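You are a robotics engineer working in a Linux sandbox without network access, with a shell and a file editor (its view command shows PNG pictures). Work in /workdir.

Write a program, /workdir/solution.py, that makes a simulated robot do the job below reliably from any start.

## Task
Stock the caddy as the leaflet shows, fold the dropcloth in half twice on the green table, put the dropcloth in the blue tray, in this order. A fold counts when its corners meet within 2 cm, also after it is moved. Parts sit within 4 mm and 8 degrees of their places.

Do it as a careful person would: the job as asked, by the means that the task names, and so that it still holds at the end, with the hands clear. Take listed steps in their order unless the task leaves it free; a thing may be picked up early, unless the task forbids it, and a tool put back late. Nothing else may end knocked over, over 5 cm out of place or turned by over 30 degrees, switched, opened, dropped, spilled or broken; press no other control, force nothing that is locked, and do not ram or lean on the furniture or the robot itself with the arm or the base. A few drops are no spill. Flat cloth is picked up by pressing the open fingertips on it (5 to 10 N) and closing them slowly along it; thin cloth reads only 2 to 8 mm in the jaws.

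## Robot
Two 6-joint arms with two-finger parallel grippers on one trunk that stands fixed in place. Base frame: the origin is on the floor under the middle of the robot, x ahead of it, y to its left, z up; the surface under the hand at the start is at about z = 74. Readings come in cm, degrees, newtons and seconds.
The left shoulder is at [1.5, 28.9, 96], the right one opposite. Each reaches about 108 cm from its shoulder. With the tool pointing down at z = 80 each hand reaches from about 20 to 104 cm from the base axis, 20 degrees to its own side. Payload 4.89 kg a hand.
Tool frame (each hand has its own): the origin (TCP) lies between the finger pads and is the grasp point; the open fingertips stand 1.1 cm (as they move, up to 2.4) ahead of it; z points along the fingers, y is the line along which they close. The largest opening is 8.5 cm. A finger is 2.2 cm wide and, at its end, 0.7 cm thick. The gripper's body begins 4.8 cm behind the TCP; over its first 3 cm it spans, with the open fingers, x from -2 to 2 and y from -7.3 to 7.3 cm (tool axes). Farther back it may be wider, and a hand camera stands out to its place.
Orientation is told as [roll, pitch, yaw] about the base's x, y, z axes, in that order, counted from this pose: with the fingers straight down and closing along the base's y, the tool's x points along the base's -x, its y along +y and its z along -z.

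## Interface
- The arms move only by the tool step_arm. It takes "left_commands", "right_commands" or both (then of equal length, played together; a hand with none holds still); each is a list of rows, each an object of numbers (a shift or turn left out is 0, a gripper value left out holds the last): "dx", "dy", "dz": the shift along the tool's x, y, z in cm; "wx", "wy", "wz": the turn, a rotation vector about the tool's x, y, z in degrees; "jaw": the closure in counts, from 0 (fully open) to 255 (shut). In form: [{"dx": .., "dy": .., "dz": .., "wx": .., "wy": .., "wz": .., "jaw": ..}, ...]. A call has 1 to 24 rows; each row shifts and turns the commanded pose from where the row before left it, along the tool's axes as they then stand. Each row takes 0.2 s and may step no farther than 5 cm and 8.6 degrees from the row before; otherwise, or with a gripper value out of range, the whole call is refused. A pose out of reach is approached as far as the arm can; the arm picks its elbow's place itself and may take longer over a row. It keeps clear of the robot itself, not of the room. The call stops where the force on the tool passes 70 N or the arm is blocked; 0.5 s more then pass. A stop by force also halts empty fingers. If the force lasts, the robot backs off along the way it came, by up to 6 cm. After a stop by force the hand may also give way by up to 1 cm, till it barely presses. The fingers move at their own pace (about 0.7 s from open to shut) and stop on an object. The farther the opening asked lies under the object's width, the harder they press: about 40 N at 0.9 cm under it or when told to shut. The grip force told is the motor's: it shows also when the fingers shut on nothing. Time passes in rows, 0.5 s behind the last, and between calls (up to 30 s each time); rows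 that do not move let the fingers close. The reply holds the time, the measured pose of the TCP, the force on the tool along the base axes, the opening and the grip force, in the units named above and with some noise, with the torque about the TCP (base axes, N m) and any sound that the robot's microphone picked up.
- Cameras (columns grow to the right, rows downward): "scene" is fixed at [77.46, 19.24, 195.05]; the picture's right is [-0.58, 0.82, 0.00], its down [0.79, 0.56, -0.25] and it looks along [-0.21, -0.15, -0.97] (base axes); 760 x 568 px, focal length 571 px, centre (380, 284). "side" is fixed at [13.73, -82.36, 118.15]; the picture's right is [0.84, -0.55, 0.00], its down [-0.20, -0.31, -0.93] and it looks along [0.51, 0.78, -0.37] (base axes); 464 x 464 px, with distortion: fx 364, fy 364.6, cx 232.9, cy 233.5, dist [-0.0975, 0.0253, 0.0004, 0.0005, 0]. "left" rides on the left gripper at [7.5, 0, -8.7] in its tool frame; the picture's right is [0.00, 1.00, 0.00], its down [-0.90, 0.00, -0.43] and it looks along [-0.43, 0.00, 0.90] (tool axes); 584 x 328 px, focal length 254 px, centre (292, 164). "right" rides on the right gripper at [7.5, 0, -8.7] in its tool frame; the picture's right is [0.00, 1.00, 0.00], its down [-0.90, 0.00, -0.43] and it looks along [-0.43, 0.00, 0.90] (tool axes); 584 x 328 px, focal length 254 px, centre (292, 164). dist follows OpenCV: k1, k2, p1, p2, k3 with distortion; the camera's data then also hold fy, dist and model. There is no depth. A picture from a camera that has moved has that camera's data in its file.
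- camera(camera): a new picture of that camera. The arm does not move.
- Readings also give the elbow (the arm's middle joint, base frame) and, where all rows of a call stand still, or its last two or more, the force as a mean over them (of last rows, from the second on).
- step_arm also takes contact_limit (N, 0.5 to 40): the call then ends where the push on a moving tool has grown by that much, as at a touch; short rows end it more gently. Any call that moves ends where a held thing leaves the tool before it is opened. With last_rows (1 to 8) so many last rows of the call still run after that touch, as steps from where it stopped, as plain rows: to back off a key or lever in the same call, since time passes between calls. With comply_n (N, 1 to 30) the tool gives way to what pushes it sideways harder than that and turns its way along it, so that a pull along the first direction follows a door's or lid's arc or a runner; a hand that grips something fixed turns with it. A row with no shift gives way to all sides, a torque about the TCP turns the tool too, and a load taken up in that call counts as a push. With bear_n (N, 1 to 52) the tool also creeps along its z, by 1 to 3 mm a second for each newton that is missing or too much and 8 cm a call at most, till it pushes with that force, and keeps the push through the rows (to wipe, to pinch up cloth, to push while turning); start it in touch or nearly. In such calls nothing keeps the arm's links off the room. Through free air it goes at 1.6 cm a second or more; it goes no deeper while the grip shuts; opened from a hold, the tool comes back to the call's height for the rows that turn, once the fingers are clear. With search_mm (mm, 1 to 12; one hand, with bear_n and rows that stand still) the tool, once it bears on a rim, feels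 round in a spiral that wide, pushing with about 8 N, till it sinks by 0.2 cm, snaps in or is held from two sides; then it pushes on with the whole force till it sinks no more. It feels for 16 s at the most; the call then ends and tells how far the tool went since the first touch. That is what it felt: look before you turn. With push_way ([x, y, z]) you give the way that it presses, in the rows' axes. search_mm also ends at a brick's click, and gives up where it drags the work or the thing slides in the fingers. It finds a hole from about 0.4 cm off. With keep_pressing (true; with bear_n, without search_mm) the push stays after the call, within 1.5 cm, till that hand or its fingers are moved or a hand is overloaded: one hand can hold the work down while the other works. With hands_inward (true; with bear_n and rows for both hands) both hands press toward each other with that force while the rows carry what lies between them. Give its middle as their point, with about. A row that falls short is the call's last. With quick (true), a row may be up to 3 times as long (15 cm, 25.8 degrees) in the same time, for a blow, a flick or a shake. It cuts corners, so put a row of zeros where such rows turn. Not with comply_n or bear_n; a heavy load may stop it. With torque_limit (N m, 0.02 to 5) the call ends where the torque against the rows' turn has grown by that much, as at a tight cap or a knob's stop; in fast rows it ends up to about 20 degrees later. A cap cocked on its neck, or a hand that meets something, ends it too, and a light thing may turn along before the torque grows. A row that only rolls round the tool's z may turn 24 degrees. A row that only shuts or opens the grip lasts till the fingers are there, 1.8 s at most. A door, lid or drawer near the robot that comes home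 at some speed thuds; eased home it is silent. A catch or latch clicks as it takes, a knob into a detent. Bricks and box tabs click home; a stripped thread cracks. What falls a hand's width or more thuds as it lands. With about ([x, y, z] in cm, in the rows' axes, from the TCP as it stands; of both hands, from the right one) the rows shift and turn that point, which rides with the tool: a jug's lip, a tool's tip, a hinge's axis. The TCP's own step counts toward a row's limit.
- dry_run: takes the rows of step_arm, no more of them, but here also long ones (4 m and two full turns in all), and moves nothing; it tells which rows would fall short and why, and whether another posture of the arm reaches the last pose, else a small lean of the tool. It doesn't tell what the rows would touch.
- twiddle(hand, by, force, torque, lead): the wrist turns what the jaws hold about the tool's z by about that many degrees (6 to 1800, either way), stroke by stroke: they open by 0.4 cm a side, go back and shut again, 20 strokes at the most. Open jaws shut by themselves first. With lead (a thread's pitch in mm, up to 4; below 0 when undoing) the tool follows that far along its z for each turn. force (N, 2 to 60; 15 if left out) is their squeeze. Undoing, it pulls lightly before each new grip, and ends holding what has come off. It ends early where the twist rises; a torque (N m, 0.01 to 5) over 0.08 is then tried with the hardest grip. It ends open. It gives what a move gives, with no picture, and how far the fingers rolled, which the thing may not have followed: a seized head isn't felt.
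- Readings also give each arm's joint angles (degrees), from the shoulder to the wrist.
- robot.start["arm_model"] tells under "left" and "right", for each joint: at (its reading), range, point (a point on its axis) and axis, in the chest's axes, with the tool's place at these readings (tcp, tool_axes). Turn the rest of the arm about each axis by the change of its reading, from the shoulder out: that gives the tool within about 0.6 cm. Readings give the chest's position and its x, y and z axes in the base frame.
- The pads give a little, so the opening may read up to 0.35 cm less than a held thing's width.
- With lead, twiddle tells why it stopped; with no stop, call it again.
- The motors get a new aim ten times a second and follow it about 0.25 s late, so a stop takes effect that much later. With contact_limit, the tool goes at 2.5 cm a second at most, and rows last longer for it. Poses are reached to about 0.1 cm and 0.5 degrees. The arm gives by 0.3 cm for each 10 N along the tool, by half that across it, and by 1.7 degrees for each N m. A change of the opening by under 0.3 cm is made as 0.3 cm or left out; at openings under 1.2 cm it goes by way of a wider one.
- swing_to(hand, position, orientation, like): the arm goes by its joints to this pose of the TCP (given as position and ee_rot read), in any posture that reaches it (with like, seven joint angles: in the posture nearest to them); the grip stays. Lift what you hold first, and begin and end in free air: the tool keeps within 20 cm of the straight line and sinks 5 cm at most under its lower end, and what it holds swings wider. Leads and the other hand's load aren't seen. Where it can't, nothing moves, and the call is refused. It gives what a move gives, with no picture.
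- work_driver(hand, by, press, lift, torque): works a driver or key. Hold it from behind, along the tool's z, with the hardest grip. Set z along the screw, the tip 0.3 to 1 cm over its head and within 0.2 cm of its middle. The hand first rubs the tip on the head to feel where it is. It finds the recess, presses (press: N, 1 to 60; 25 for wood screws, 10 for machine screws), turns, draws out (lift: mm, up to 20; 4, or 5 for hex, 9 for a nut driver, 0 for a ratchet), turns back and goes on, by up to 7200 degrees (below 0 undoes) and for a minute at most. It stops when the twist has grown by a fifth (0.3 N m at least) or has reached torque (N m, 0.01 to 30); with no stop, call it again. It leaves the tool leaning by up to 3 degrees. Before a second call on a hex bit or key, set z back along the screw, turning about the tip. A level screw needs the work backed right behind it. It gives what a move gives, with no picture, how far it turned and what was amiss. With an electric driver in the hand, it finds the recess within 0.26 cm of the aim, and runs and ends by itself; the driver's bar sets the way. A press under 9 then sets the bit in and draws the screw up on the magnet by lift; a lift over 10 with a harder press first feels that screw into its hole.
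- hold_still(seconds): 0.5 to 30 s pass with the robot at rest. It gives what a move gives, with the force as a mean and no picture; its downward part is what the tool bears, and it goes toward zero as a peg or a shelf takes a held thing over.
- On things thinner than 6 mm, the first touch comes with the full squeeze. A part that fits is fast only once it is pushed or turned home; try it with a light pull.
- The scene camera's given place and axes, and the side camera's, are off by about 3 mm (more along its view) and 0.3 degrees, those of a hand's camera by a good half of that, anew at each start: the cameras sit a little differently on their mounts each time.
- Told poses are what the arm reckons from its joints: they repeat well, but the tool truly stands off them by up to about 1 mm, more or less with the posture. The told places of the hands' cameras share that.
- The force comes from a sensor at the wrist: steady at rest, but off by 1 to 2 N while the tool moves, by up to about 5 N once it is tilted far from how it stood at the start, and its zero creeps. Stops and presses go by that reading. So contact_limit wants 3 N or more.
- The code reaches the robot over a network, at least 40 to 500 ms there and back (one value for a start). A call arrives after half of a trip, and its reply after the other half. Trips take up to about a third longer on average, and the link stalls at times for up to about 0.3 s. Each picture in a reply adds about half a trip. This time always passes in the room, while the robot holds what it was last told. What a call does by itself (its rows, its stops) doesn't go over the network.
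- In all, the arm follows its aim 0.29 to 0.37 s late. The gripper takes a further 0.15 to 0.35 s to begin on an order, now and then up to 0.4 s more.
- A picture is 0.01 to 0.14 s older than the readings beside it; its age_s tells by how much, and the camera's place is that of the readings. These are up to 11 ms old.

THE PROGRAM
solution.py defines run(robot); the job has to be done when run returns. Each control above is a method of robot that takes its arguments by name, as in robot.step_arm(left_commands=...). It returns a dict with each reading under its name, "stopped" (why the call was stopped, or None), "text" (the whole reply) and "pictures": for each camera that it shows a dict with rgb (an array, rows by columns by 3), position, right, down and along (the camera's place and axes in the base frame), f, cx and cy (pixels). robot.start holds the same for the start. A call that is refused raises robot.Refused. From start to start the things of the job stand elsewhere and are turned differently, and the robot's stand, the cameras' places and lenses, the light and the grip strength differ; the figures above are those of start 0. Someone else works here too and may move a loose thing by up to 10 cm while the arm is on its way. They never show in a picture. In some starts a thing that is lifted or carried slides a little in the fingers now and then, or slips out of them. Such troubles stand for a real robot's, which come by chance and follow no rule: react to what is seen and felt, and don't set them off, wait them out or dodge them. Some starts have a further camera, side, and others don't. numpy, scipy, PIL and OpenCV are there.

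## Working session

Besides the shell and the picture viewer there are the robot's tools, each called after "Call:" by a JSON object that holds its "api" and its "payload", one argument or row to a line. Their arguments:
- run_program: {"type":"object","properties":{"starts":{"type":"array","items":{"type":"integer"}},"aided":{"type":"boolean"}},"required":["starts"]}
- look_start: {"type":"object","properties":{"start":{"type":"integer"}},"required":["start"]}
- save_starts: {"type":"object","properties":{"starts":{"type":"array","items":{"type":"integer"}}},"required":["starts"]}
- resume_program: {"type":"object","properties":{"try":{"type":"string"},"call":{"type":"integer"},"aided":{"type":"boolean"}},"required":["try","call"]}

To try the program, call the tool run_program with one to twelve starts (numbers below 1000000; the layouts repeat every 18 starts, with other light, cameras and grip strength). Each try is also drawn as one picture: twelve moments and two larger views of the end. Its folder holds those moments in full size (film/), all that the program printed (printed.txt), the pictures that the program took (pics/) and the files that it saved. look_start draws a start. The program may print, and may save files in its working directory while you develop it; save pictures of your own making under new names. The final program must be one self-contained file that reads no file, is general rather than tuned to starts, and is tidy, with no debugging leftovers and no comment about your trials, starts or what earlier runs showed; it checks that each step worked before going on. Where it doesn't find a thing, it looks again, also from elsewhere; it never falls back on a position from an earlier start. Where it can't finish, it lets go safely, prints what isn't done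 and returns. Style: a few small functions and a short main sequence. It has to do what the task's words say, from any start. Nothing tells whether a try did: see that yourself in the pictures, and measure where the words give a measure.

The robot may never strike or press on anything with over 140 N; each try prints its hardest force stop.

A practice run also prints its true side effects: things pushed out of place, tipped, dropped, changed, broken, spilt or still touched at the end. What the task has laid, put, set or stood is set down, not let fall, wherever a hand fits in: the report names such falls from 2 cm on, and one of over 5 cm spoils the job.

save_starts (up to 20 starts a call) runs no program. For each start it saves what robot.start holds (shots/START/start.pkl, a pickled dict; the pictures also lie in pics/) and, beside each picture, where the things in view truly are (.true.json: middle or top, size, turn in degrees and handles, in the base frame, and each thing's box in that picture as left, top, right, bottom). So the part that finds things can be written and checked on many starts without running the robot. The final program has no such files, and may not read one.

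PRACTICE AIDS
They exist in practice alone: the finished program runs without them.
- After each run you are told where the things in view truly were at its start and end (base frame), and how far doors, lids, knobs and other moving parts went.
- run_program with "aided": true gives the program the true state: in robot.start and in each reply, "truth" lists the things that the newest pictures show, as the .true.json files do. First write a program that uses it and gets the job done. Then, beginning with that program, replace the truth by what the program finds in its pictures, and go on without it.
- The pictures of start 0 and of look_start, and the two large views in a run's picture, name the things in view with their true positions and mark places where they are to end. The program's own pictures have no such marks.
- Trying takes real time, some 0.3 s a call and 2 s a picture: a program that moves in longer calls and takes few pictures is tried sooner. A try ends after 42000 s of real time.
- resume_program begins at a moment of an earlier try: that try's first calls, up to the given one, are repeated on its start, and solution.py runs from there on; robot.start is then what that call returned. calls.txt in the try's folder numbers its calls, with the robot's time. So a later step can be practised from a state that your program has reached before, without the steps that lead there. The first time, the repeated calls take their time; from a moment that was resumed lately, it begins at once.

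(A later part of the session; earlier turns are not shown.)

```bash
cd /workdir && cat src/p6_cloth.py
```

```text
# ---------------------------------------------------------------- holding the cloth

OPENING = 5.5
Pinch = namedtuple("Pinch", "xy inward axes opening")
Plan = namedtuple("Plan", "hold lifting laying later edge direction", defaults=[[], None, None])
V = dict(force=8, force2=8, force3=10, w1=5.0, w2=5.0, w3=5.0, depth=3.6, inset=1.8, tilt=0, land=1.2, wr=4.5, sweep=7, rise=1, short=5.5)


class Missed(Setback):
    """A pinch has caught no cloth."""


def lane(bench):
    """The y of the middle of the free table between the caddy and the tray."""
    return min((bench.caddy[1] + 13.6 + corners_of(bench.tray)[:, 1].min()) / 2, bench.caddy[1] + 41)


def obstacles(bench):
    """The things on the table; of the tray, its four walls."""
    half = bench.tray.half + bench.tray.radius
    walls = [bench.tray._replace(xy=placed(vec(side * (half - 0.3) * axis, 0), bench.tray.xy, bench.tray.yaw)[:2],
                                 half=(half - 0.3) * axis[::-1], radius=0.3) for axis in np.eye(2) for side in (-1, 1)]
    return bench.solids()[1:] + walls


def has_room(arms, bench, ways):
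    """Whether the hands keep clear of the table, of the things on it and of each other on their ways."""
    outside, solids = hand_points(5), obstacles(bench)
    tools = {hand: [between(*pair, share) for pair in zip([arms.aim[hand]] + way, way) for share in (0.25, 0.5, 0.75, 1)]
             for hand, way in ways.items()}
    hands = np.array([[spread_out(tool, outside) for tool in way] for way in tools.values()])
    return (hands[..., outside[:, 2] < -2, 2].min() > TABLE + 0.5 and gap(hands, solids).min() > 0.5
            and all(forearm_room(hand, tool, solids) > 0.5 for hand in tools for tool in tools[hand][3::4])
            and (len(hands) == 1 or norm(hands[0][:, ::2, None] - hands[1][:, None, ::2]).min() > 4))


def possible(arms, bench, ways):
    return has_room(arms, bench, ways) and arms.reaches(ways)


def lies_clear(bench, end, direction, length, width):
    """Whether cloth of this size that reaches back from a place would lie on the free table."""
    border = placed(frame(length / 2, width / 2, TABLE + 1, -length / 2)[:, 0], end, heading(direction))
    return gap(border, obstacles(bench)).min() > 0.8 and border[:, 0].min() > bench.corner[0] + 1


def look_down(arms, targets, height):
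    """Pictures of the table around a target for each hand."""
    ways = {}
    for hand, xy in targets.items():
        rise(arms, hand)
        for pitch, lower in ((15, 0), (5, 0), (-5, 0), (-15, 0), (-25, 0), (-35, 0), (28, 0), (15, 10)):
            axes = tool_axes(0, pitch)
            eye = vec(xy - (height * np.tan(np.radians(13 - pitch)), 0), TABLE + height - lower)
            if arms.reaches({hand: [Pose(eye - axes @ CAMERA_MOUNT, axes)]}):
                ways[hand] = [Pose(eye - axes @ CAMERA_MOUNT, axes)]
                break
    if ways:
        arms.go(ways, width=1.5)
    return [arms.look(hand) for hand in targets]


def park(arms, bench, hand):
    """Take a hand out of the other one's way."""
    rise(arms, hand)
    arms.move(hand, Pose(vec(42, lane(bench) + SIDE[hand] * 50, 112), tool_axes()))


def find_tray(arms, bench):
    pictures, tray = [], None
    for shift in ((0, 0), (-10, 0), (14, 0), (0, 12), (0, -12)):
        pictures += look_down(arms, {LEFT: (tray.xy if tray else bench.corner + (28, 100)) + shift}, 45)
        tray = see_tray(pictures, bench)
        if tray and np.abs(tray.half - (14.9, 10.9)).max() < 0.6:
            bench.tray = tray._replace(half=tray.half - 0.6)
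            note("tray", tray)
            return
    raise Unfinished("the blue tray was not found")


def look_at_cloth(arms, bench):
    """The cloth's outline, from as many views as it takes to see all of it."""
    pictures, sheet = [], None
    centre = vec(bench.caddy[0] + 8, lane(bench))
    for shift in ((0, 0), (12, 0), (-11, 0), (0, 14), (0, -14)):
        pictures += look_down(arms, {hand: centre + shift + (0, SIDE[hand] * 15) for hand in HANDS}, 50)
        sheet = see_cloth(pictures, bench)
        if sheet and sheet.whole:
            break
    if sheet is None:
        raise Unfinished("the cloth is not on the table")
    note("sheet", sheet.area, sheet.whole, [(tip.xy, tip.flaw) for tip in sheet.tips if tip.flaw < 1.2], truth(arms, "seen") is None)
    return sheet


def look_past(arms, bench, holder):
    """The cloth that trails behind the hand that holds it, as seen by the other hand."""
    hand, pictures = OTHER[holder], []
    for back in (23, 42):
        target = vec(max(fingertips_of(arms, holder)[0][0] - back, 30), lane(bench) + SIDE[hand] * 5)
        pictures += look_down(arms, {hand: target}, 54)
        pictures[-1].hide(spread_out(arms.aim[holder], hand_points(1)))
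    sheet = see_cloth(pictures, bench)
    if sheet is None:
        raise Setback("the cloth does not lie where it was drawn")
    note("sheet", sheet.area, sheet.whole, [(tip.xy, tip.flaw) for tip in sheet.tips if tip.flaw < 1.2], truth(arms, "seen") is None)
    return sheet


def fingertips_of(arms, hand):
    """The place of a hand's shut fingertips, and their height over the table."""
    point = spread_out(arms.aim[hand], vec(0, 0, fingertip(0)))
    return point[:2], point[2] - TABLE


def fingertips_at(xy, height, axes, opening=0.0):
    """The tool pose with the fingertips' lowest edge at this height over the table."""
    return Pose(vec(xy, TABLE + height + 1.1 * abs(axes[2, 0])) - axes[:, 2] * fingertip(opening), axes)


def tipped(axes, swing):
    """Tool axes with the fingers swung toward a level direction, by as many degrees as that is long."""
    return turn([swing[1], -swing[0], 0]) @ axes


def reaching(hand, xy, height, axes):
    """Like fingertips_at, but with the fingers swung outward or inward as far as the arm needs to get there."""
    out = xy - SHOULDER[hand]
    for lean in range(0, 50, 3):
        cos, sin = toward(lean)
        if np.hypot(norm(out) - 26.7 * sin - 10 * cos, TABLE + height - 96 + 26.7 * cos - 10 * sin) < 80:
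            break
    return fingertips_at(xy, height, tipped(axes, unit(out) * (lean - 2.3 * max(0, 30 - norm(out)))))


def pinch_at(xy, inward, near, opening=OPENING):
    """A pinch that closes along a direction; of its two possible yaws it has the one nearer to near."""
    return Pinch(xy, inward, tool_axes(near + wrap(heading(inward) - 90 - near, 180)), opening)


def pinch_tip(tip, near):
    return pinch_at(tip.xy + tip.inward * (1.4 + OPENING / 2), tip.inward, near)


def kept(arms, hand, yaw):
    """The hold that a hand has already, as a pinch."""
    return Pinch(fingertips_of(arms, hand)[0], vec(0, 0), tool_axes(yaw), 0)


def approach(pinch):
    low = fingertips_at(pinch.xy, 0, pinch.axes, pinch.opening)
    return [shifted(low, (0, 0, height)) for height in (13, 3, 1.5, 0)]


def retreat(hand, tool):
    """The way out of the cloth that a hand has laid down."""
    out = shifted(tool, (0, 0, 1.2) - 3.5 * tool.axes[:, 2])
    x, y, z = spread_out(out, vec(0, 0, fingertip(0)))
    return [out, reaching(hand, vec(x, y), z - TABLE + 12, tool_axes(heading(tool.axes[:, 1]) - 90))]


def holds_cloth(arms, hand):
    return 0.08 < arms.width(hand) < 2.5 and arms.squeeze(hand) > 2


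def in_turn(stages):
    return {hand: [stage[hand] for stage in stages] for hand in stages[0]}


class Hold:
    """Pinches of one or both hands that carry the cloth as one, and the swing that they are to give it."""

    def __init__(self, pinches, swing, rise=0, stretch=0):
        self.pinches, self.swing = pinches, swing
        ends = [pinch.xy for pinch in pinches.values()]
        self.middle, self.span = np.mean(ends, axis=0), np.hypot(norm(ends[0] - ends[-1]), rise) + stretch
        self.sides = {hand: unit(end - self.middle) / 2 for hand, end in zip(pinches, ends)}

    def at(self, xy, height, share=1, tilt=(0, 0)):
        """The hands' poses with the middle between their fingertips at a place, after a share of the swing."""
        swing = spin(self.swing * share)
        return {hand: reaching(hand, xy + swing[:2, :2] @ self.sides[hand] * self.span, height, tipped(swing @ pinch.axes, tilt))
                for hand, pinch in self.pinches.items()}

    def lifting(self, xy, height):
        """Stages that lift the cloth and swing it to hang at a place."""
        return [self.at(self.middle + (xy - self.middle) * share, height * rise, share)
                for share, rise in ((0, 0.5), (0.3, 0.9), (0.65, 1), (1, 1))]

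    def ways(self, arms, stages):
        """The hands' ways down to their pinches and on through the stages."""
        return {hand: (approach(pinch)[::3] if pinch.opening else [arms.aim[hand]] * 2) + [stage[hand] for stage in stages]
                + retreat(hand, stages[-1][hand]) for hand, pinch in self.pinches.items()}


def nudge(arms, rows):
    """Play rows as they are, and keep the aims up to date."""
    arms.send(rows)
    for hand in rows:
        shift = vec(0, 0, sum(row.get("dz", 0) for row in rows[hand]))
        arms.aim[hand] = arms.pose(hand) if arms.reading["stopped"] else compose(arms.aim[hand], Pose(shift, np.eye(3)))


def closing_rows(opening):
    """Rows that shut the fingers slowly with their tips kept on the table."""
    widths = [*np.arange(opening, 1.3, -0.45), 0]
    shifts = [{"dz": fingertip(before) - fingertip(after)} for before, after in zip(widths, widths[1:])]
    return [shift | {"jaw": jaw_counts(width)} for shift, width in zip([{}] + shifts + [{}] * 2, widths[1:] + [0] * 3)]


def take_hold(arms, pinches, force):
    """Press the open fingertips on the cloth and gather it between them."""
    opening = next(iter(pinches.values())).opening
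    ways = {hand: approach(pinch) for hand, pinch in pinches.items()}
    arms.go({hand: way[:3] for hand, way in ways.items()}, step=(4.5, 3.5, 1.6), width=opening)
    if V.get("pics"): [arms.look(hand) for hand in pinches]
    idle = {hand: arms.force(hand)[2] for hand in pinches}
    arms.follow({hand: way[3:] for hand, way in ways.items()}, step=0.35, contact_limit=force + 4)
    for _ in range(6):
        lack = {hand: force + idle[hand] - arms.force(hand)[2] for hand in pinches}
        if max(map(abs, lack.values())) < 2.5:
            break
        nudge(arms, {hand: [{"dz": 0.03 * lack[hand]}, {}, {}] for hand in pinches})
    for _ in range(3):
        nudge(arms, {hand: closing_rows(opening) for hand in pinches})
        opening = min(map(arms.width, pinches))
        if not arms.reading["stopped"]:
            break
    arms.follow({hand: [shifted(arms.aim[hand], (0, 0, 2.5))] for hand in pinches}, step=1)
    note("PINCH", [(hand[0], pinch.xy, pinch.inward, arms.width(hand), arms.squeeze(hand)) for hand, pinch in pinches.items()])
    if V.get("pics"): [arms.look(hand) for hand in pinches]; truth(arms, "pinched")
    if not all(holds_cloth(arms, hand) for hand in pinches):
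        raise Missed("the fingers did not get hold of the cloth")


def let_go_of_cloth(arms, hands):
    note("RELEASE", [(hand[0], *fingertips_of(arms, hand), arms.width(hand)) for hand in hands])
    arms.grip(hands, 3.2)
    arms.go({hand: retreat(hand, arms.aim[hand]) for hand in hands}, step=(1.5, 4), width=4.5)


def lead(arms, stages, step):
    """Move the hands that hold the cloth through stages."""
    arms.go(in_turn(stages), step=step)
    if not all(holds_cloth(arms, hand) for hand in stages[0]):
        raise Setback("the cloth has slipped out of the fingers")


def handle(arms, bench, plans, force=8):
    """Pinch the cloth, lift it and lay it by the first plan that has room and is in reach; returns that plan."""
    plan = next((plan for plan in plans if possible(arms, bench, plan.hold.ways(arms, plan.lifting + plan.laying + plan.later))), None)
    if plan is None:
        raise Setback("there is no room to handle the cloth")
    note("PLAN", plans.__name__, [pinch.xy for pinch in plan.hold.pinches.values()], plan.hold.swing, plan.hold.span, plan[4:], [pose.place for pose in plan.lifting[-1].values()], [pose.place for pose in plan.laying[-1].values()])
    take_hold(arms, {hand: pinch for hand, pinch in plan.hold.pinches.items() if pinch.opening}, force)
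    lead(arms, plan.lifting, 3.8)
    [arms.look(hand) for hand in list(plan.hold.pinches)[:2 if V.get("pics") else 1]]; truth(arms, "hung")
    lead(arms, plan.laying, 3)
    return plan


def put_down(arms, bench):
    """After a setback: lay whatever the hands still hold of the cloth on the free table."""
    hands = [hand for hand in HANDS if holds_cloth(arms, hand)]
    for hand in set(HANDS) - set(hands):
        arms.grip([hand], 3.2)
        park(arms, bench, hand)
    if hands:
        hold = Hold({hand: kept(arms, hand, heading(arms.aim[hand].axes[:, 1]) - 90) for hand in hands}, 0)
        height = max(22, *(fingertips_of(arms, hand)[1] for hand in hands))
        middle = vec(bench.caddy[0] + 10, lane(bench))
        arms.go(in_turn([hold.at(hold.middle, height), hold.at(middle - (8, 0), height), hold.at(middle + (10, 0), 6)]), step=3)
        let_go_of_cloth(arms, hands)


# ---------------------------------------------------------------- opening the cloth

def reachable(arms, bench, hand, pinch):
    return possible(arms, bench, {hand: approach(pinch)[::3]})


def trailing_plans(arms, bench, sheet, hand):
    """Ways for one hand to hang the cloth from a tip and draw it over the table, so that its lowest corner trails."""
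    side = SIDE[hand]
    for tip in sorted(sheet.tips, key=lambda tip: -tip.quality - side * tip.xy[1] / 50):
        pinch = pinch_tip(tip, -30 * side)
        for inset in (0, 5, 10) if reachable(arms, bench, hand, pinch) else ():
            start = vec(bench.caddy[0] - 9 + inset, lane(bench) - side * (13 - inset))
            end = bench.caddy[:2] + ((40 - inset, 58) if hand == LEFT else (30, 26))
            hold = Hold({hand: pinch}, wrap(heading(end - start) - heading(pinch.axes[:, 1]), 180))
            laying = [hold.at(end + (start - end) * share, height) for share, height in ((0.8, 48), (0.15, 20), (0, 15))]
            yield Plan(hold, hold.lifting(start, 58), laying)


def draughts(bench, span):
    """Starts, ends and hanging lengths for laying cloth from two hands this far apart, the longest draws first."""
    cx, cy, _ = bench.caddy
    if span > 36:
        for near, far, side in product((-18, -12, -6, 0), (30, 26), (0, 3)):
            yield vec(max(cx + near, 25), lane(bench) + side), vec(cx + far, lane(bench) + side), 37
        return
    for far, facing, side in product(np.arange(max(cx + 40, 79), cx + 25, -3), (0, 7, 14), range(36, 54, 3)):
        end, direction = vec(far, cy + side), toward(facing)
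        if lies_clear(bench, end - 3 * direction, direction, min(45, far - cx + 5), CLOTH_WIDTH):
            yield end - direction * min(55, far - 26), end, 46


def spreading_plans(arms, bench, sheet, holder, on_corner):
    """Ways for the free hand to take a trailing corner, and for both hands to lay the cloth so that the others trail.

    The best corner is the other end of the holder's short edge; failing that, the farthest one.
    """
    hand, (xy, height) = OTHER[holder], fingertips_of(arms, holder)

    def worth(tip):
        distance = norm(tip.xy - xy)
        return distance - 5 * min(tip.flaw, 2) + 40 * (on_corner and 24 < distance < 35 and tip.flaw < 1.2)

    for tip in sorted((tip for tip in sheet.tips if norm(tip.xy - xy) > 21), key=worth, reverse=True):
        across = heading(SIDE[holder] * (xy - tip.xy - 4 * tip.inward))
        pinch = pinch_tip(tip, wrap(across - 90) / 2)
        if reachable(arms, bench, hand, pinch):
            for start, end, hang in islice(draughts(bench, np.hypot(norm(xy - pinch.xy), height)), 16):
                swing = wrap(heading(end - start) + 90 - across)
                hold = Hold({holder: kept(arms, holder, -swing / 2), hand: pinch}, swing, height, 1)
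                laying = [hold.at(start + (end - start) * share, 5 + rest * (hang - 5)) for share, rest in ((0.25, 0.85), (0.93, 0.06), (1, 0))]
                yield Plan(hold, hold.lifting(start, hang + 4), laying)


def open_out(arms, bench, sheet):
    """Pass the cloth from corner to corner between the hands till a short edge lies flat."""
    holder = RIGHT if norm(sheet.middle - SHOULDER[LEFT]) > 88 else LEFT
    park(arms, bench, OTHER[holder])
    handle(arms, bench, trailing_plans(arms, bench, sheet, holder))
    passes = 0
    for _ in range(8):
        sheet = look_past(arms, bench, holder)
        if find_hem(sheet) is not None:
            break
        try:
            handle(arms, bench, spreading_plans(arms, bench, sheet, holder, passes > 0))
            holder, passes = OTHER[holder], passes + 1
        except Missed as setback:
            print(f"opening the cloth: {setback}")
        let_go_of_cloth(arms, [OTHER[holder]])
    let_go_of_cloth(arms, [holder])


# ---------------------------------------------------------------- folding the cloth

def edge_hold(corners, inward, yaws, swing, opening):
    """A hold on the left and the right corner of an edge."""
    along = unit(corners[0] - corners[1])
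    return Hold({hand: pinch_at(corner + inward * V["depth"] - SIDE[hand] * V["inset"] * along, inward, yaw, opening)
                 for hand, corner, yaw in zip(HANDS, corners, yaws)}, swing)


def landing(hold, edge, direction, floor):
    """Stages that bring the held edge down, moving in a direction, so that it will fall open onto a place."""
    return [hold.at(edge - direction * (V["short"] + back), floor + V["land"] + height, 1, -direction * V["tilt"] * share)
            for back, height, share in ((3, 2.2, 0.8), (0, 0, 1))]


def stroking(tool, direction):
    """The way out of the cloth that strokes the pinched flap open."""
    return [shifted(tool, vec(direction * V["sweep"], height)) for height in (V["rise"], 12)]


def set_down(arms, stages, direction):
    lead(arms, stages, (2, 1))
    hands = list(stages[0])
    note("RELEASE", [(hand[0], *fingertips_of(arms, hand), arms.width(hand)) for hand in hands])
    [arms.look(hand) for hand in hands]; truth(arms, "held")
    arms.grip(hands, V["wr"])
    arms.look(hands[0]); truth(arms, "opened")
    arms.follow({hand: stroking(arms.aim[hand], direction) for hand in hands}, step=(1.2, 3))
    [arms.look(hand) for hand in hands]; truth(arms, "stroked")


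def folding_plan(hold, lifting, laying, edge, direction, half, floor):
    """A plan that carries the held edge over the crease and stops where the hands' cameras see the other edge."""
    over = [hold.at(edge - direction * (half + ahead), half - lower) for ahead, lower in ((1, 6.5), (-5, 9))]
    later = landing(hold, edge, direction, floor)
    later.append({hand: stroking(tool, direction)[0] for hand, tool in later[-1].items()})
    return Plan(hold, lifting, laying + over, later, edge, direction)


def corners_below(arms, bench, plan):
    """The corners that the held ones are to meet, seen by the hands' cameras; None where one does not lie flat."""
    swing, corners = spin(plan.hold.swing)[:2, :2], []
    for hand in HANDS:
        guess = plan.edge + swing @ plan.hold.sides[hand] * (plan.hold.span + 2 * V["inset"])
        sheet = see_cloth([arms.look(hand)], bench)
        tips = [tip for tip in (sheet.tips if sheet else []) if tip.flaw < 1 and norm(tip.xy - guess) < 7]
        note("below", hand, guess, [(tip.xy, tip.flaw) for tip in (sheet.tips if sheet else []) if norm(tip.xy - guess) < 9])
        corners += [tip.xy for tip in tips[:1]]
    truth(arms, "below")
    if len(corners) == 2 and abs(norm(corners[0] - corners[1]) - plan.hold.span - 2 * V["inset"]) < 1.6:
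        return np.array(corners)
    return None


def finish_fold(arms, plan, corners, floor):
    """Lay the held corners on the ones below."""
    edge, direction = plan.edge, plan.direction
    if corners is not None:
        swing = wrap(heading(corners[0] - corners[1]) - 90 - heading(direction), 180)
        plan.hold.swing += swing
        edge, direction = corners.mean(0), toward(heading(direction) + swing)
    note("LAND", edge, direction, plan.hold.span + 2 * V["inset"])
    set_down(arms, landing(plan.hold, edge, direction, floor), direction)
    return direction


def first_fold_plans(bench, hem):
    """Ways to hang the cloth from its hem, lay its lower half across the table and bring the hem back over it."""
    inward, half = toward(heading(hem[0] - hem[1]) - 90), CLOTH_LENGTH / 2
    x = np.clip(52, bench.caddy[0] + 7, bench.caddy[0] + 13)
    for shift, side, facing in product((0, -3, 3), (38, 36, 40), (90, -90)):
        direction, hold = toward(facing), edge_hold(hem, inward, (-facing, -facing), facing - heading(inward), V["w1"])
        edge = vec(x + shift, bench.caddy[1] + side) + direction * half / 2
        if lies_clear(bench, edge + 3 * direction, direction, half + 6, CLOTH_WIDTH + 1):
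            yield folding_plan(hold, hold.lifting(edge + 5 * direction, 2 * half - 3), [hold.at(edge - 7 * direction, 2 * half - 13.5)],
                               edge, direction, half, 0)


def fold_lengthwise(arms, bench, hem):
    """Make the first fold; returns the direction in which its open edge lies."""
    plan = handle(arms, bench, first_fold_plans(bench, hem), V["force"])
    for _ in range(3):
        corners = corners_below(arms, bench, plan)
        if corners is not None:
            return finish_fold(arms, plan, corners, 0)
        lead(arms, plan.laying[:1] + plan.lifting[-1:] + plan.laying, 3)
    raise Setback("the lower corners do not lie flat")


def sides_of(sheet):
    """The corners of a folded cloth: near left and near right, far left and far right."""
    corners, misfit = fit_rectangle(sheet.outline)
    note("rectangle", corners, norm(corners - np.roll(corners, 1, 0)), misfit)
    pairs = corners[np.argsort(corners[:, 0])].reshape(2, 2, 2)
    return np.array([pair[np.argsort(-pair[:, 1])] for pair in pairs])


def second_fold_plans(sheet):
    """Ways to lift one end of the doubled cloth over to the other."""
    sides, half = sides_of(sheet), CLOTH_WIDTH / 2
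    for held, other in (sides[::-1], sides):
        direction = unit(other.mean(0) - held.mean(0))
        hold, edge = edge_hold(held, direction, (-90, 90), 0, V["w2"]), other.mean(0) - direction * V["w2"] / 2
        yield folding_plan(hold, [hold.at(edge - direction * (half + 6), half - 9.5)], [], edge, direction, half, 0.4)


def fold_across(arms, bench, sheet):
    """Make the second fold; returns the direction in which its open edge lies."""
    plan = handle(arms, bench, second_fold_plans(sheet), V["force2"])
    return finish_fold(arms, plan, corners_below(arms, bench, plan), 0.4)
```

```bash
cd /workdir && cat src/p2_vision.py src/p5_sheet.py
```

```text
# ---------------------------------------------------------------- pictures

PRIOR_WEIGHT = 2.0


class Picture:
    """A picture from a hand's camera, with the fingers masked out."""

    def __init__(self, data, tool, width):
        self.rgb = np.asarray(data["rgb"], np.float32)
        self.tool = tool
        self.told = Pose(vec(*data["position"]), np.array([data[k] for k in ("right", "down", "along")]).T)
        self.focal, self.centre = data["f"], vec(data["cx"], data["cy"])
        self.correct(np.zeros(6))
        self.free = np.ones(self.rgb.shape[:2], np.uint8)
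        for finger in spread_out(tool, finger_sections(width)):
            for pair in zip(finger, finger[1:]):
                self.hide(np.concatenate(pair))
        self.free = cv2.erode(self.free, np.ones((11, 11), np.uint8))

    def hide(self, corners):
        """Mask out a convex body."""
        cv2.fillConvexPoly(self.free, cv2.convexHull(self.pixels(corners).clip(-2e4, 2e4).astype(np.int32)), 0)

    def correct(self, error):
        """Allow for the camera's shift and turn on its mount."""
        self.eye = self.told.place + self.told.axes @ error[:3]
        self.axes = self.told.axes @ turn(error[3:])
        return self

    def pixels(self, points):
        local = (points - self.eye) @ self.axes
        return self.centre + self.focal * local[..., :2] / np.maximum(local[..., 2:], 0.1)

    def shows(self, points, solids=()):
        """Which points are in the picture and hidden neither by the fingers nor by the solids."""
        seen = sample(self.free, self.pixels(points), cv2.BORDER_CONSTANT) > 0
        if solids:
            sight = points[:, None] + unit(self.eye - points)[:, None] * np.arange(0.6, 16, 0.4)[:, None]
            seen &= gap(sight, solids).min(1) > 0.15
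        return seen

    def colours(self, points):
        return sample(self.rgb, self.pixels(points))


def sample(image, pixels, border=cv2.BORDER_REPLICATE):
    grid = (pixels - 0.5).reshape(len(pixels), -1, 2).astype(np.float32)
    values = cv2.remap(image, grid, None, cv2.INTER_LINEAR, borderMode=border)
    return values.reshape(pixels.shape[:-1] + image.shape[2:])


def level_grid(centre, half, z, cell):
    """Points of a level grid; its rows run along x and its columns along y."""
    x, y = (c + np.arange(-h, h + cell / 2, cell) for c, h in zip(centre, half))
    return np.stack(np.meshgrid(x, y, [z], indexing="ij"), -1)[:, :, 0]


def edge_directions(picture, grid):
    """The doubled direction of the colour edges on a grid, as complex numbers no longer than 1."""
    image = np.log(cv2.GaussianBlur(picture.rgb, (0, 0), 0.8) + 12)
    view = sample(image, picture.pixels(grid))
    slope = np.gradient(view, axis=0) + 1j * np.gradient(view, axis=1)
    energy = (np.abs(slope) ** 2).sum(-1)
    seen = picture.shows(grid)
    noise = 12 * np.median(energy[seen]) if seen.any() else 1
    return seen * (slope ** 2).sum(-1) / (energy + noise + 1e-9), seen.astype(np.float32)


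def match_level(pictures, grid, outline, yaws):
    """For each yaw and grid point: how many pieces of a level outline lie on edges, and how many are seen."""
    cell = grid[1, 0, 0] - grid[0, 0, 0]
    field, cover = map(sum, zip(*(edge_directions(picture, grid) for picture in pictures)))
    size = int(norm(outline[..., :2]).max() / cell) + 1
    sums = []
    for yaw in yaws:
        edges = placed(outline, (0, 0), yaw)
        along = unit(edges[:, 1] - edges[:, 0]) @ (1, 1j, 0)
        kernel = np.zeros((2 * size + 1,) * 2, complex)
        kernel[tuple(np.round(edges[:, 0, :2].T / cell).astype(int) + size)] = -along ** 2
        sums.append((correlate(field.real, kernel.real) + correlate(field.imag, kernel.imag),
                     np.maximum(correlate(cover, np.abs(kernel)), 0.7 * np.abs(kernel).sum())))
    return np.array(sums)


def correlate(image, kernel):
    return cv2.filter2D(image.astype(np.float32), -1, kernel.astype(np.float32), borderType=cv2.BORDER_CONSTANT)


def best_matches(pictures, centre, half, cell, outline, yaws=(0,), count=1):
    """The best separate places in a region for an outline made of level edges, as (score, xy, yaw)."""
    grid = level_grid(centre, np.add(half, norm(outline[..., :2]).max()), 0, cell)
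    levels = np.round(outline[:, 0, 2] * 2)
    sums = sum(match_level(pictures, grid + vec(0, 0, part[:, 0, 2].mean()), part, yaws)
               for part in (outline[levels == level] for level in set(levels)))
    scores = sums[:, 0] / sums[:, 1]
    score = np.where((np.abs(grid[..., :2] - centre) <= half).all(-1), scores.max(0), -1)
    matches = []
    for _ in range(count):
        peak = np.unravel_index(score.argmax(), score.shape)
        matches.append((score[peak], grid[peak][:2], yaws[scores.argmax(0)[peak]]))
        score[norm(grid - grid[peak]) < 1.5] = -1
    return matches


def nearest_edges(picture, edges, reach):
    """For each edge piece: the colour edge across it in the picture, its normal and its weight."""
    pixels = picture.pixels(edges)
    along = unit(pixels[:, 1] - pixels[:, 0])
    normal = along @ [[0, 1], [-1, 0]]
    steps = np.arange(-reach - 1.5, reach + 1.6, 0.5)
    strip = normal[:, None, None] * steps[:, None, None] + along[:, None, None] * vec(-2, -1, 0, 1, 2)[:, None]
    profile = sample(picture.rgb, pixels[:, :1, None] + strip).mean(2)
    slope, steps = norm(profile[:, 4:] - profile[:, :-4]), steps[2:-2]
    before, middle, after = slope[:, :-2], slope[:, 1:-1], slope[:, 2:]
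    peaks = middle * (middle >= np.maximum(before, after)) * np.exp(-(steps[1:-1] / reach) ** 2)
    best = np.arange(len(edges)), peaks.argmax(1)
    offset = steps[1:-1][best[1]] + 0.25 * ((after - before) / (2 * middle - before - after + 1e-6))[best].clip(-1, 1)
    weight = (peaks[best] > 0) * middle[best] ** 2 / (middle[best] ** 2 + 8 ** 2)
    return pixels[:, 0] + normal * offset[:, None], normal, weight


def fit_edges(model, guess, spread, solids=(), reaches=(5, 3, 2)):
    """Fit the numbers of model(numbers) -> [(picture, edge pieces)] to the pictures' edges.

    Returns the numbers and the share of the visible edge pieces that agree with them.
    """
    numbers = np.array(guess, float)

    def misfits(trial):
        return np.concatenate([((picture.pixels(edges[seen, 0]) - target) * normal).sum(1)
                               for (picture, edges), (seen, target, normal, _) in zip(model(trial), found)])

    for reach in reaches:
        found = []
        for picture, edges in model(numbers):
            seen = picture.shows(edges[:, 0], solids)
            found.append((seen, *(values[seen] for values in nearest_edges(picture, edges, reach))))
        weight = np.concatenate([entry[3] for entry in found])
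        if len(weight) < 15:
            return numbers, 0.0
        for _ in range(4):
            misfit = misfits(numbers)
            slopes = np.transpose([(misfits(numbers + step) - misfit) * 100 for step in np.diag(spread) / 100])
            trust = weight / (1 + (misfit * 4 / reach) ** 2)
            curvature = slopes.T * trust @ slopes + np.eye(len(numbers)) * PRIOR_WEIGHT
            pull = slopes.T * trust @ misfit + (numbers - guess) / spread * PRIOR_WEIGHT
            numbers = numbers - np.linalg.solve(curvature, pull) * spread
    return numbers, float(np.mean(weight * (np.abs(misfits(numbers)) < 1.2)))



# ---------------------------------------------------------------- seeing the cloth and the tray

CELL = 0.2
CLOTH_LENGTH, CLOTH_WIDTH = 50.0, 35.0
Tip = namedtuple("Tip", "xy inward quality flaw")
Sheet = namedtuple("Sheet", "outline area middle tips whole")


def corners_of(solid):
    half = solid.half + solid.radius
    return np.array([placed(vec(half * signs, z), solid.xy + ((z - solid.bottom) * solid.lean, 0), solid.yaw)
                     for signs in product((-1, 1), repeat=2) for z in (solid.bottom, solid.top)])


def cloth_evidence(picture, grid):
    """Positive where the picture shows cloth, negative where it shows something else, NaN where it shows nothing.

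    The cloth is more orange than the table, except where it is overexposed.
    """
    image = cv2.GaussianBlur(picture.rgb, (0, 0), 0.8)
    colours = sample(image, picture.pixels(grid))
    warmth, exposure = tint(colours)[..., :2] @ (1, -0.5), colours[..., 0] / max(np.percentile(image[..., 0], 99.5), 222)
    seen = picture.shows(grid) & (colours[..., 0] > 22)
    plain = seen & (exposure < 0.95) & (warmth > -0.25)
    if plain.sum() < 500:
        return np.full(warmth.shape, np.nan)
    limit = np.percentile(warmth[plain], 10) + np.interp(exposure, (0.8, 0.93, 0.97), (0.155, 0.115, 0))
    return np.where(seen, warmth - limit, np.nan)


def largest_patch(mask, grid):
    """The outline of the largest patch of a mask on a level grid, in even steps of CELL; None if there is none."""
    def border(image):
        return max(cv2.findContours(image, cv2.RETR_EXTERNAL, cv2.CHAIN_APPROX_NONE)[0], key=cv2.contourArea, default=None)

    contour = border(cv2.morphologyEx(mask.astype(np.uint8), cv2.MORPH_OPEN, np.ones((3, 3), np.uint8)))
    if contour is None or cv2.contourArea(contour) * CELL ** 2 < 25:
        return None
    patch = cv2.fillPoly(np.zeros(mask.shape, np.uint8), [contour], 1)
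    contour = border(cv2.morphologyEx(patch, cv2.MORPH_CLOSE, cv2.getStructuringElement(cv2.MORPH_ELLIPSE, (15, 15))))
    points = grid[contour[:, 0, 1], contour[:, 0, 0], :2]
    points = sum(np.roll(points, k, 0) for k in (-1, 0, 1)) / 3
    along = np.cumsum(norm(points - np.roll(points, 1, 0)))
    steps = np.arange(0, along[-1], CELL)
    return np.stack([np.interp(steps, along, values, period=along[-1]) for values in points.T], -1)


def fit_corner(outline, index):
    """Where the straight legs on both sides of an outline's point cross, and how far they are from a flat corner."""
    legs = [outline[(index + side * np.arange(7, 40)) % len(outline)] for side in (-1, 1)]
    normals = np.array([np.linalg.svd(leg - leg.mean(0))[2][1] for leg in legs])
    levels = [leg @ normal for leg, normal in zip(legs, normals)]
    crossing = np.linalg.lstsq(normals, np.mean(levels, axis=1))[0]
    return crossing, max(np.ptp(levels, axis=1).max() / 2, norm(outline - crossing).min() - 0.2, 3 * abs(normals[0] @ normals[1]))


def find_tips(outline):
    """The points where an outline comes to a tip; the quality tells how much each is like a true corner."""
    def legs(length):
        return [(np.roll(outline, side * round(length / CELL), 0) - outline) @ (1, 1j) for side in (-1, 1)]

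    def angles(length):
        ahead, behind = legs(length)
        return np.degrees(np.angle(behind / ahead)) % 360

    blunt = angles(1.6) + angles(3.5)
    likeness = np.mean([np.exp(-((angles(length) - 93) / 22) ** 2) for length in (1.6, 3.5, 7, 12)], axis=0)
    halfway = np.degrees(np.angle(legs(5)[0])) + angles(5) / 2
    tips = []
    for index in np.argsort(blunt)[:(blunt < 290).sum()]:
        if all(norm(outline[index] - tip.xy) > 4 for tip in tips):
            corner, flaw = fit_corner(outline, index)
            tips.append(Tip(corner if flaw < 0.6 else outline[index], toward(halfway[index]), likeness[index], flaw))
    return tips


def straight_run(outline, start, side):
    """How far an outline runs straight on from one of its points: the point where that ends."""
    points = np.roll(outline[::side], -norm(outline[::side] - start).argmin(), 0)
    for count in range(min(len(points) // 2, 270), 10, -3):
        if np.abs((points[:count] - start) @ toward(heading(points[count] - start) + 90)).max() < 1:
            break
    return points[count]


def find_hem(sheet):
    """The left and right corner of a short edge that lies flat and single on the robot's side of the cloth, or None."""
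    for left, right in product([tip.xy for tip in sheet.tips if tip.flaw < 0.9], repeat=2):
        inward = toward(heading(left - right) - 90)
        if abs(norm(left - right) - CLOTH_WIDTH) < 1.6 and inward[0] > 0.8 and norm(straight_run(sheet.outline, left, 1) - right) < 3.5:
            runs = [(straight_run(sheet.outline, corner, side) - corner) @ inward for corner, side in ((left, -1), (right, 1))]
            note("hem", left, right, runs)
            if min(runs) > 8 and (max(runs) > 29 or sheet.area > 1100):
                return np.array([left, right])
    return None


def see_cloth(pictures, bench):
    """The cloth's outline on the table, or None."""
    grid = level_grid(bench.corner + (33.5, 66), (33, 38), TABLE + 0.2, CELL)
    for picture in pictures:
        for solid in bench.furniture()[1:] + [bench.stocked_caddy()]:
            picture.hide(corners_of(solid._replace(radius=0.7)))
    evidence = np.fmin.reduce([cloth_evidence(picture, grid) for picture in pictures])
    outline = largest_patch(evidence > 0, grid)
    if outline is None:
        return None
    shape = cv2.moments(outline.astype(np.float32))
    unseen = cv2.dilate(np.isnan(evidence).astype(np.uint8), np.ones((5, 5), np.uint8))
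    hidden = outline[unseen[tuple(np.round((outline - grid[0, 0, :2]) / CELL).astype(int).T)] > 0]
    tips = [tip for tip in find_tips(outline) if not (norm(hidden - tip.xy) < 1.5).any()]
    return Sheet(outline, shape["m00"], vec(shape["m10"], shape["m01"]) / shape["m00"], tips, len(hidden) * CELL < 4)


def blueness(picture, grid):
    """How much bluer than the table the picture is on a grid, NaN where it shows nothing."""
    colours = sample(cv2.GaussianBlur(picture.rgb, (0, 0), 0.8), picture.pixels(grid)) + 4
    blue = np.where(picture.shows(grid), np.log(colours[..., 2] / colours[..., 1]), np.nan)
    return blue - np.nanpercentile(blue, 15)


def see_tray(pictures, bench):
    """The blue tray as far as it is seen, with its long side along its own x; None if it is not seen."""
    grid = level_grid(bench.corner + (35, 98), (33, 28), TABLE + 4, CELL)
    outline = largest_patch(np.fmin.reduce([blueness(picture, grid) for picture in pictures]) > 0.16, grid)
    if outline is None:
        return None
    middle, size, yaw = cv2.minAreaRect(outline.astype(np.float32))
    return Solid(vec(*middle), wrap(yaw + 90 * (size[1] > size[0]), 180), np.sort(size)[::-1] / 2 - 2, 2, TABLE, TABLE + 4)


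def fit_rectangle(outline):
    """The corners, anticlockwise, of the four straight edges that best follow an outline, and its worst misfit."""
    corners = cv2.boxPoints(cv2.minAreaRect(outline.astype(np.float32))).astype(float)
    for _ in range(2):
        sides = np.roll(corners, -1, 0) - corners
        offsets = (outline[:, None] - corners) @ (1, 1j) / (unit(sides) @ (1, 1j))
        nearest, lines = np.abs(offsets.imag).argmin(1), []
        for k in range(4):
            points = outline[nearest == k].astype(np.float32)
            if len(points) < 10:
                return corners, 99.0
            dx, dy, x, y = cv2.fitLine(points, cv2.DIST_HUBER, 0.3, 0.01, 0.01)[:, 0]
            lines.append((-dy, dx, dy * x - dx * y))
        crossings = np.cross(np.roll(lines, 1, 0), lines)
        corners = crossings[:, :2] / crossings[:, 2:]
    return corners, max(np.abs(offsets.imag).min(1).max(), 0.7 * norm(outline[:, None] - corners).min(0).max())
```

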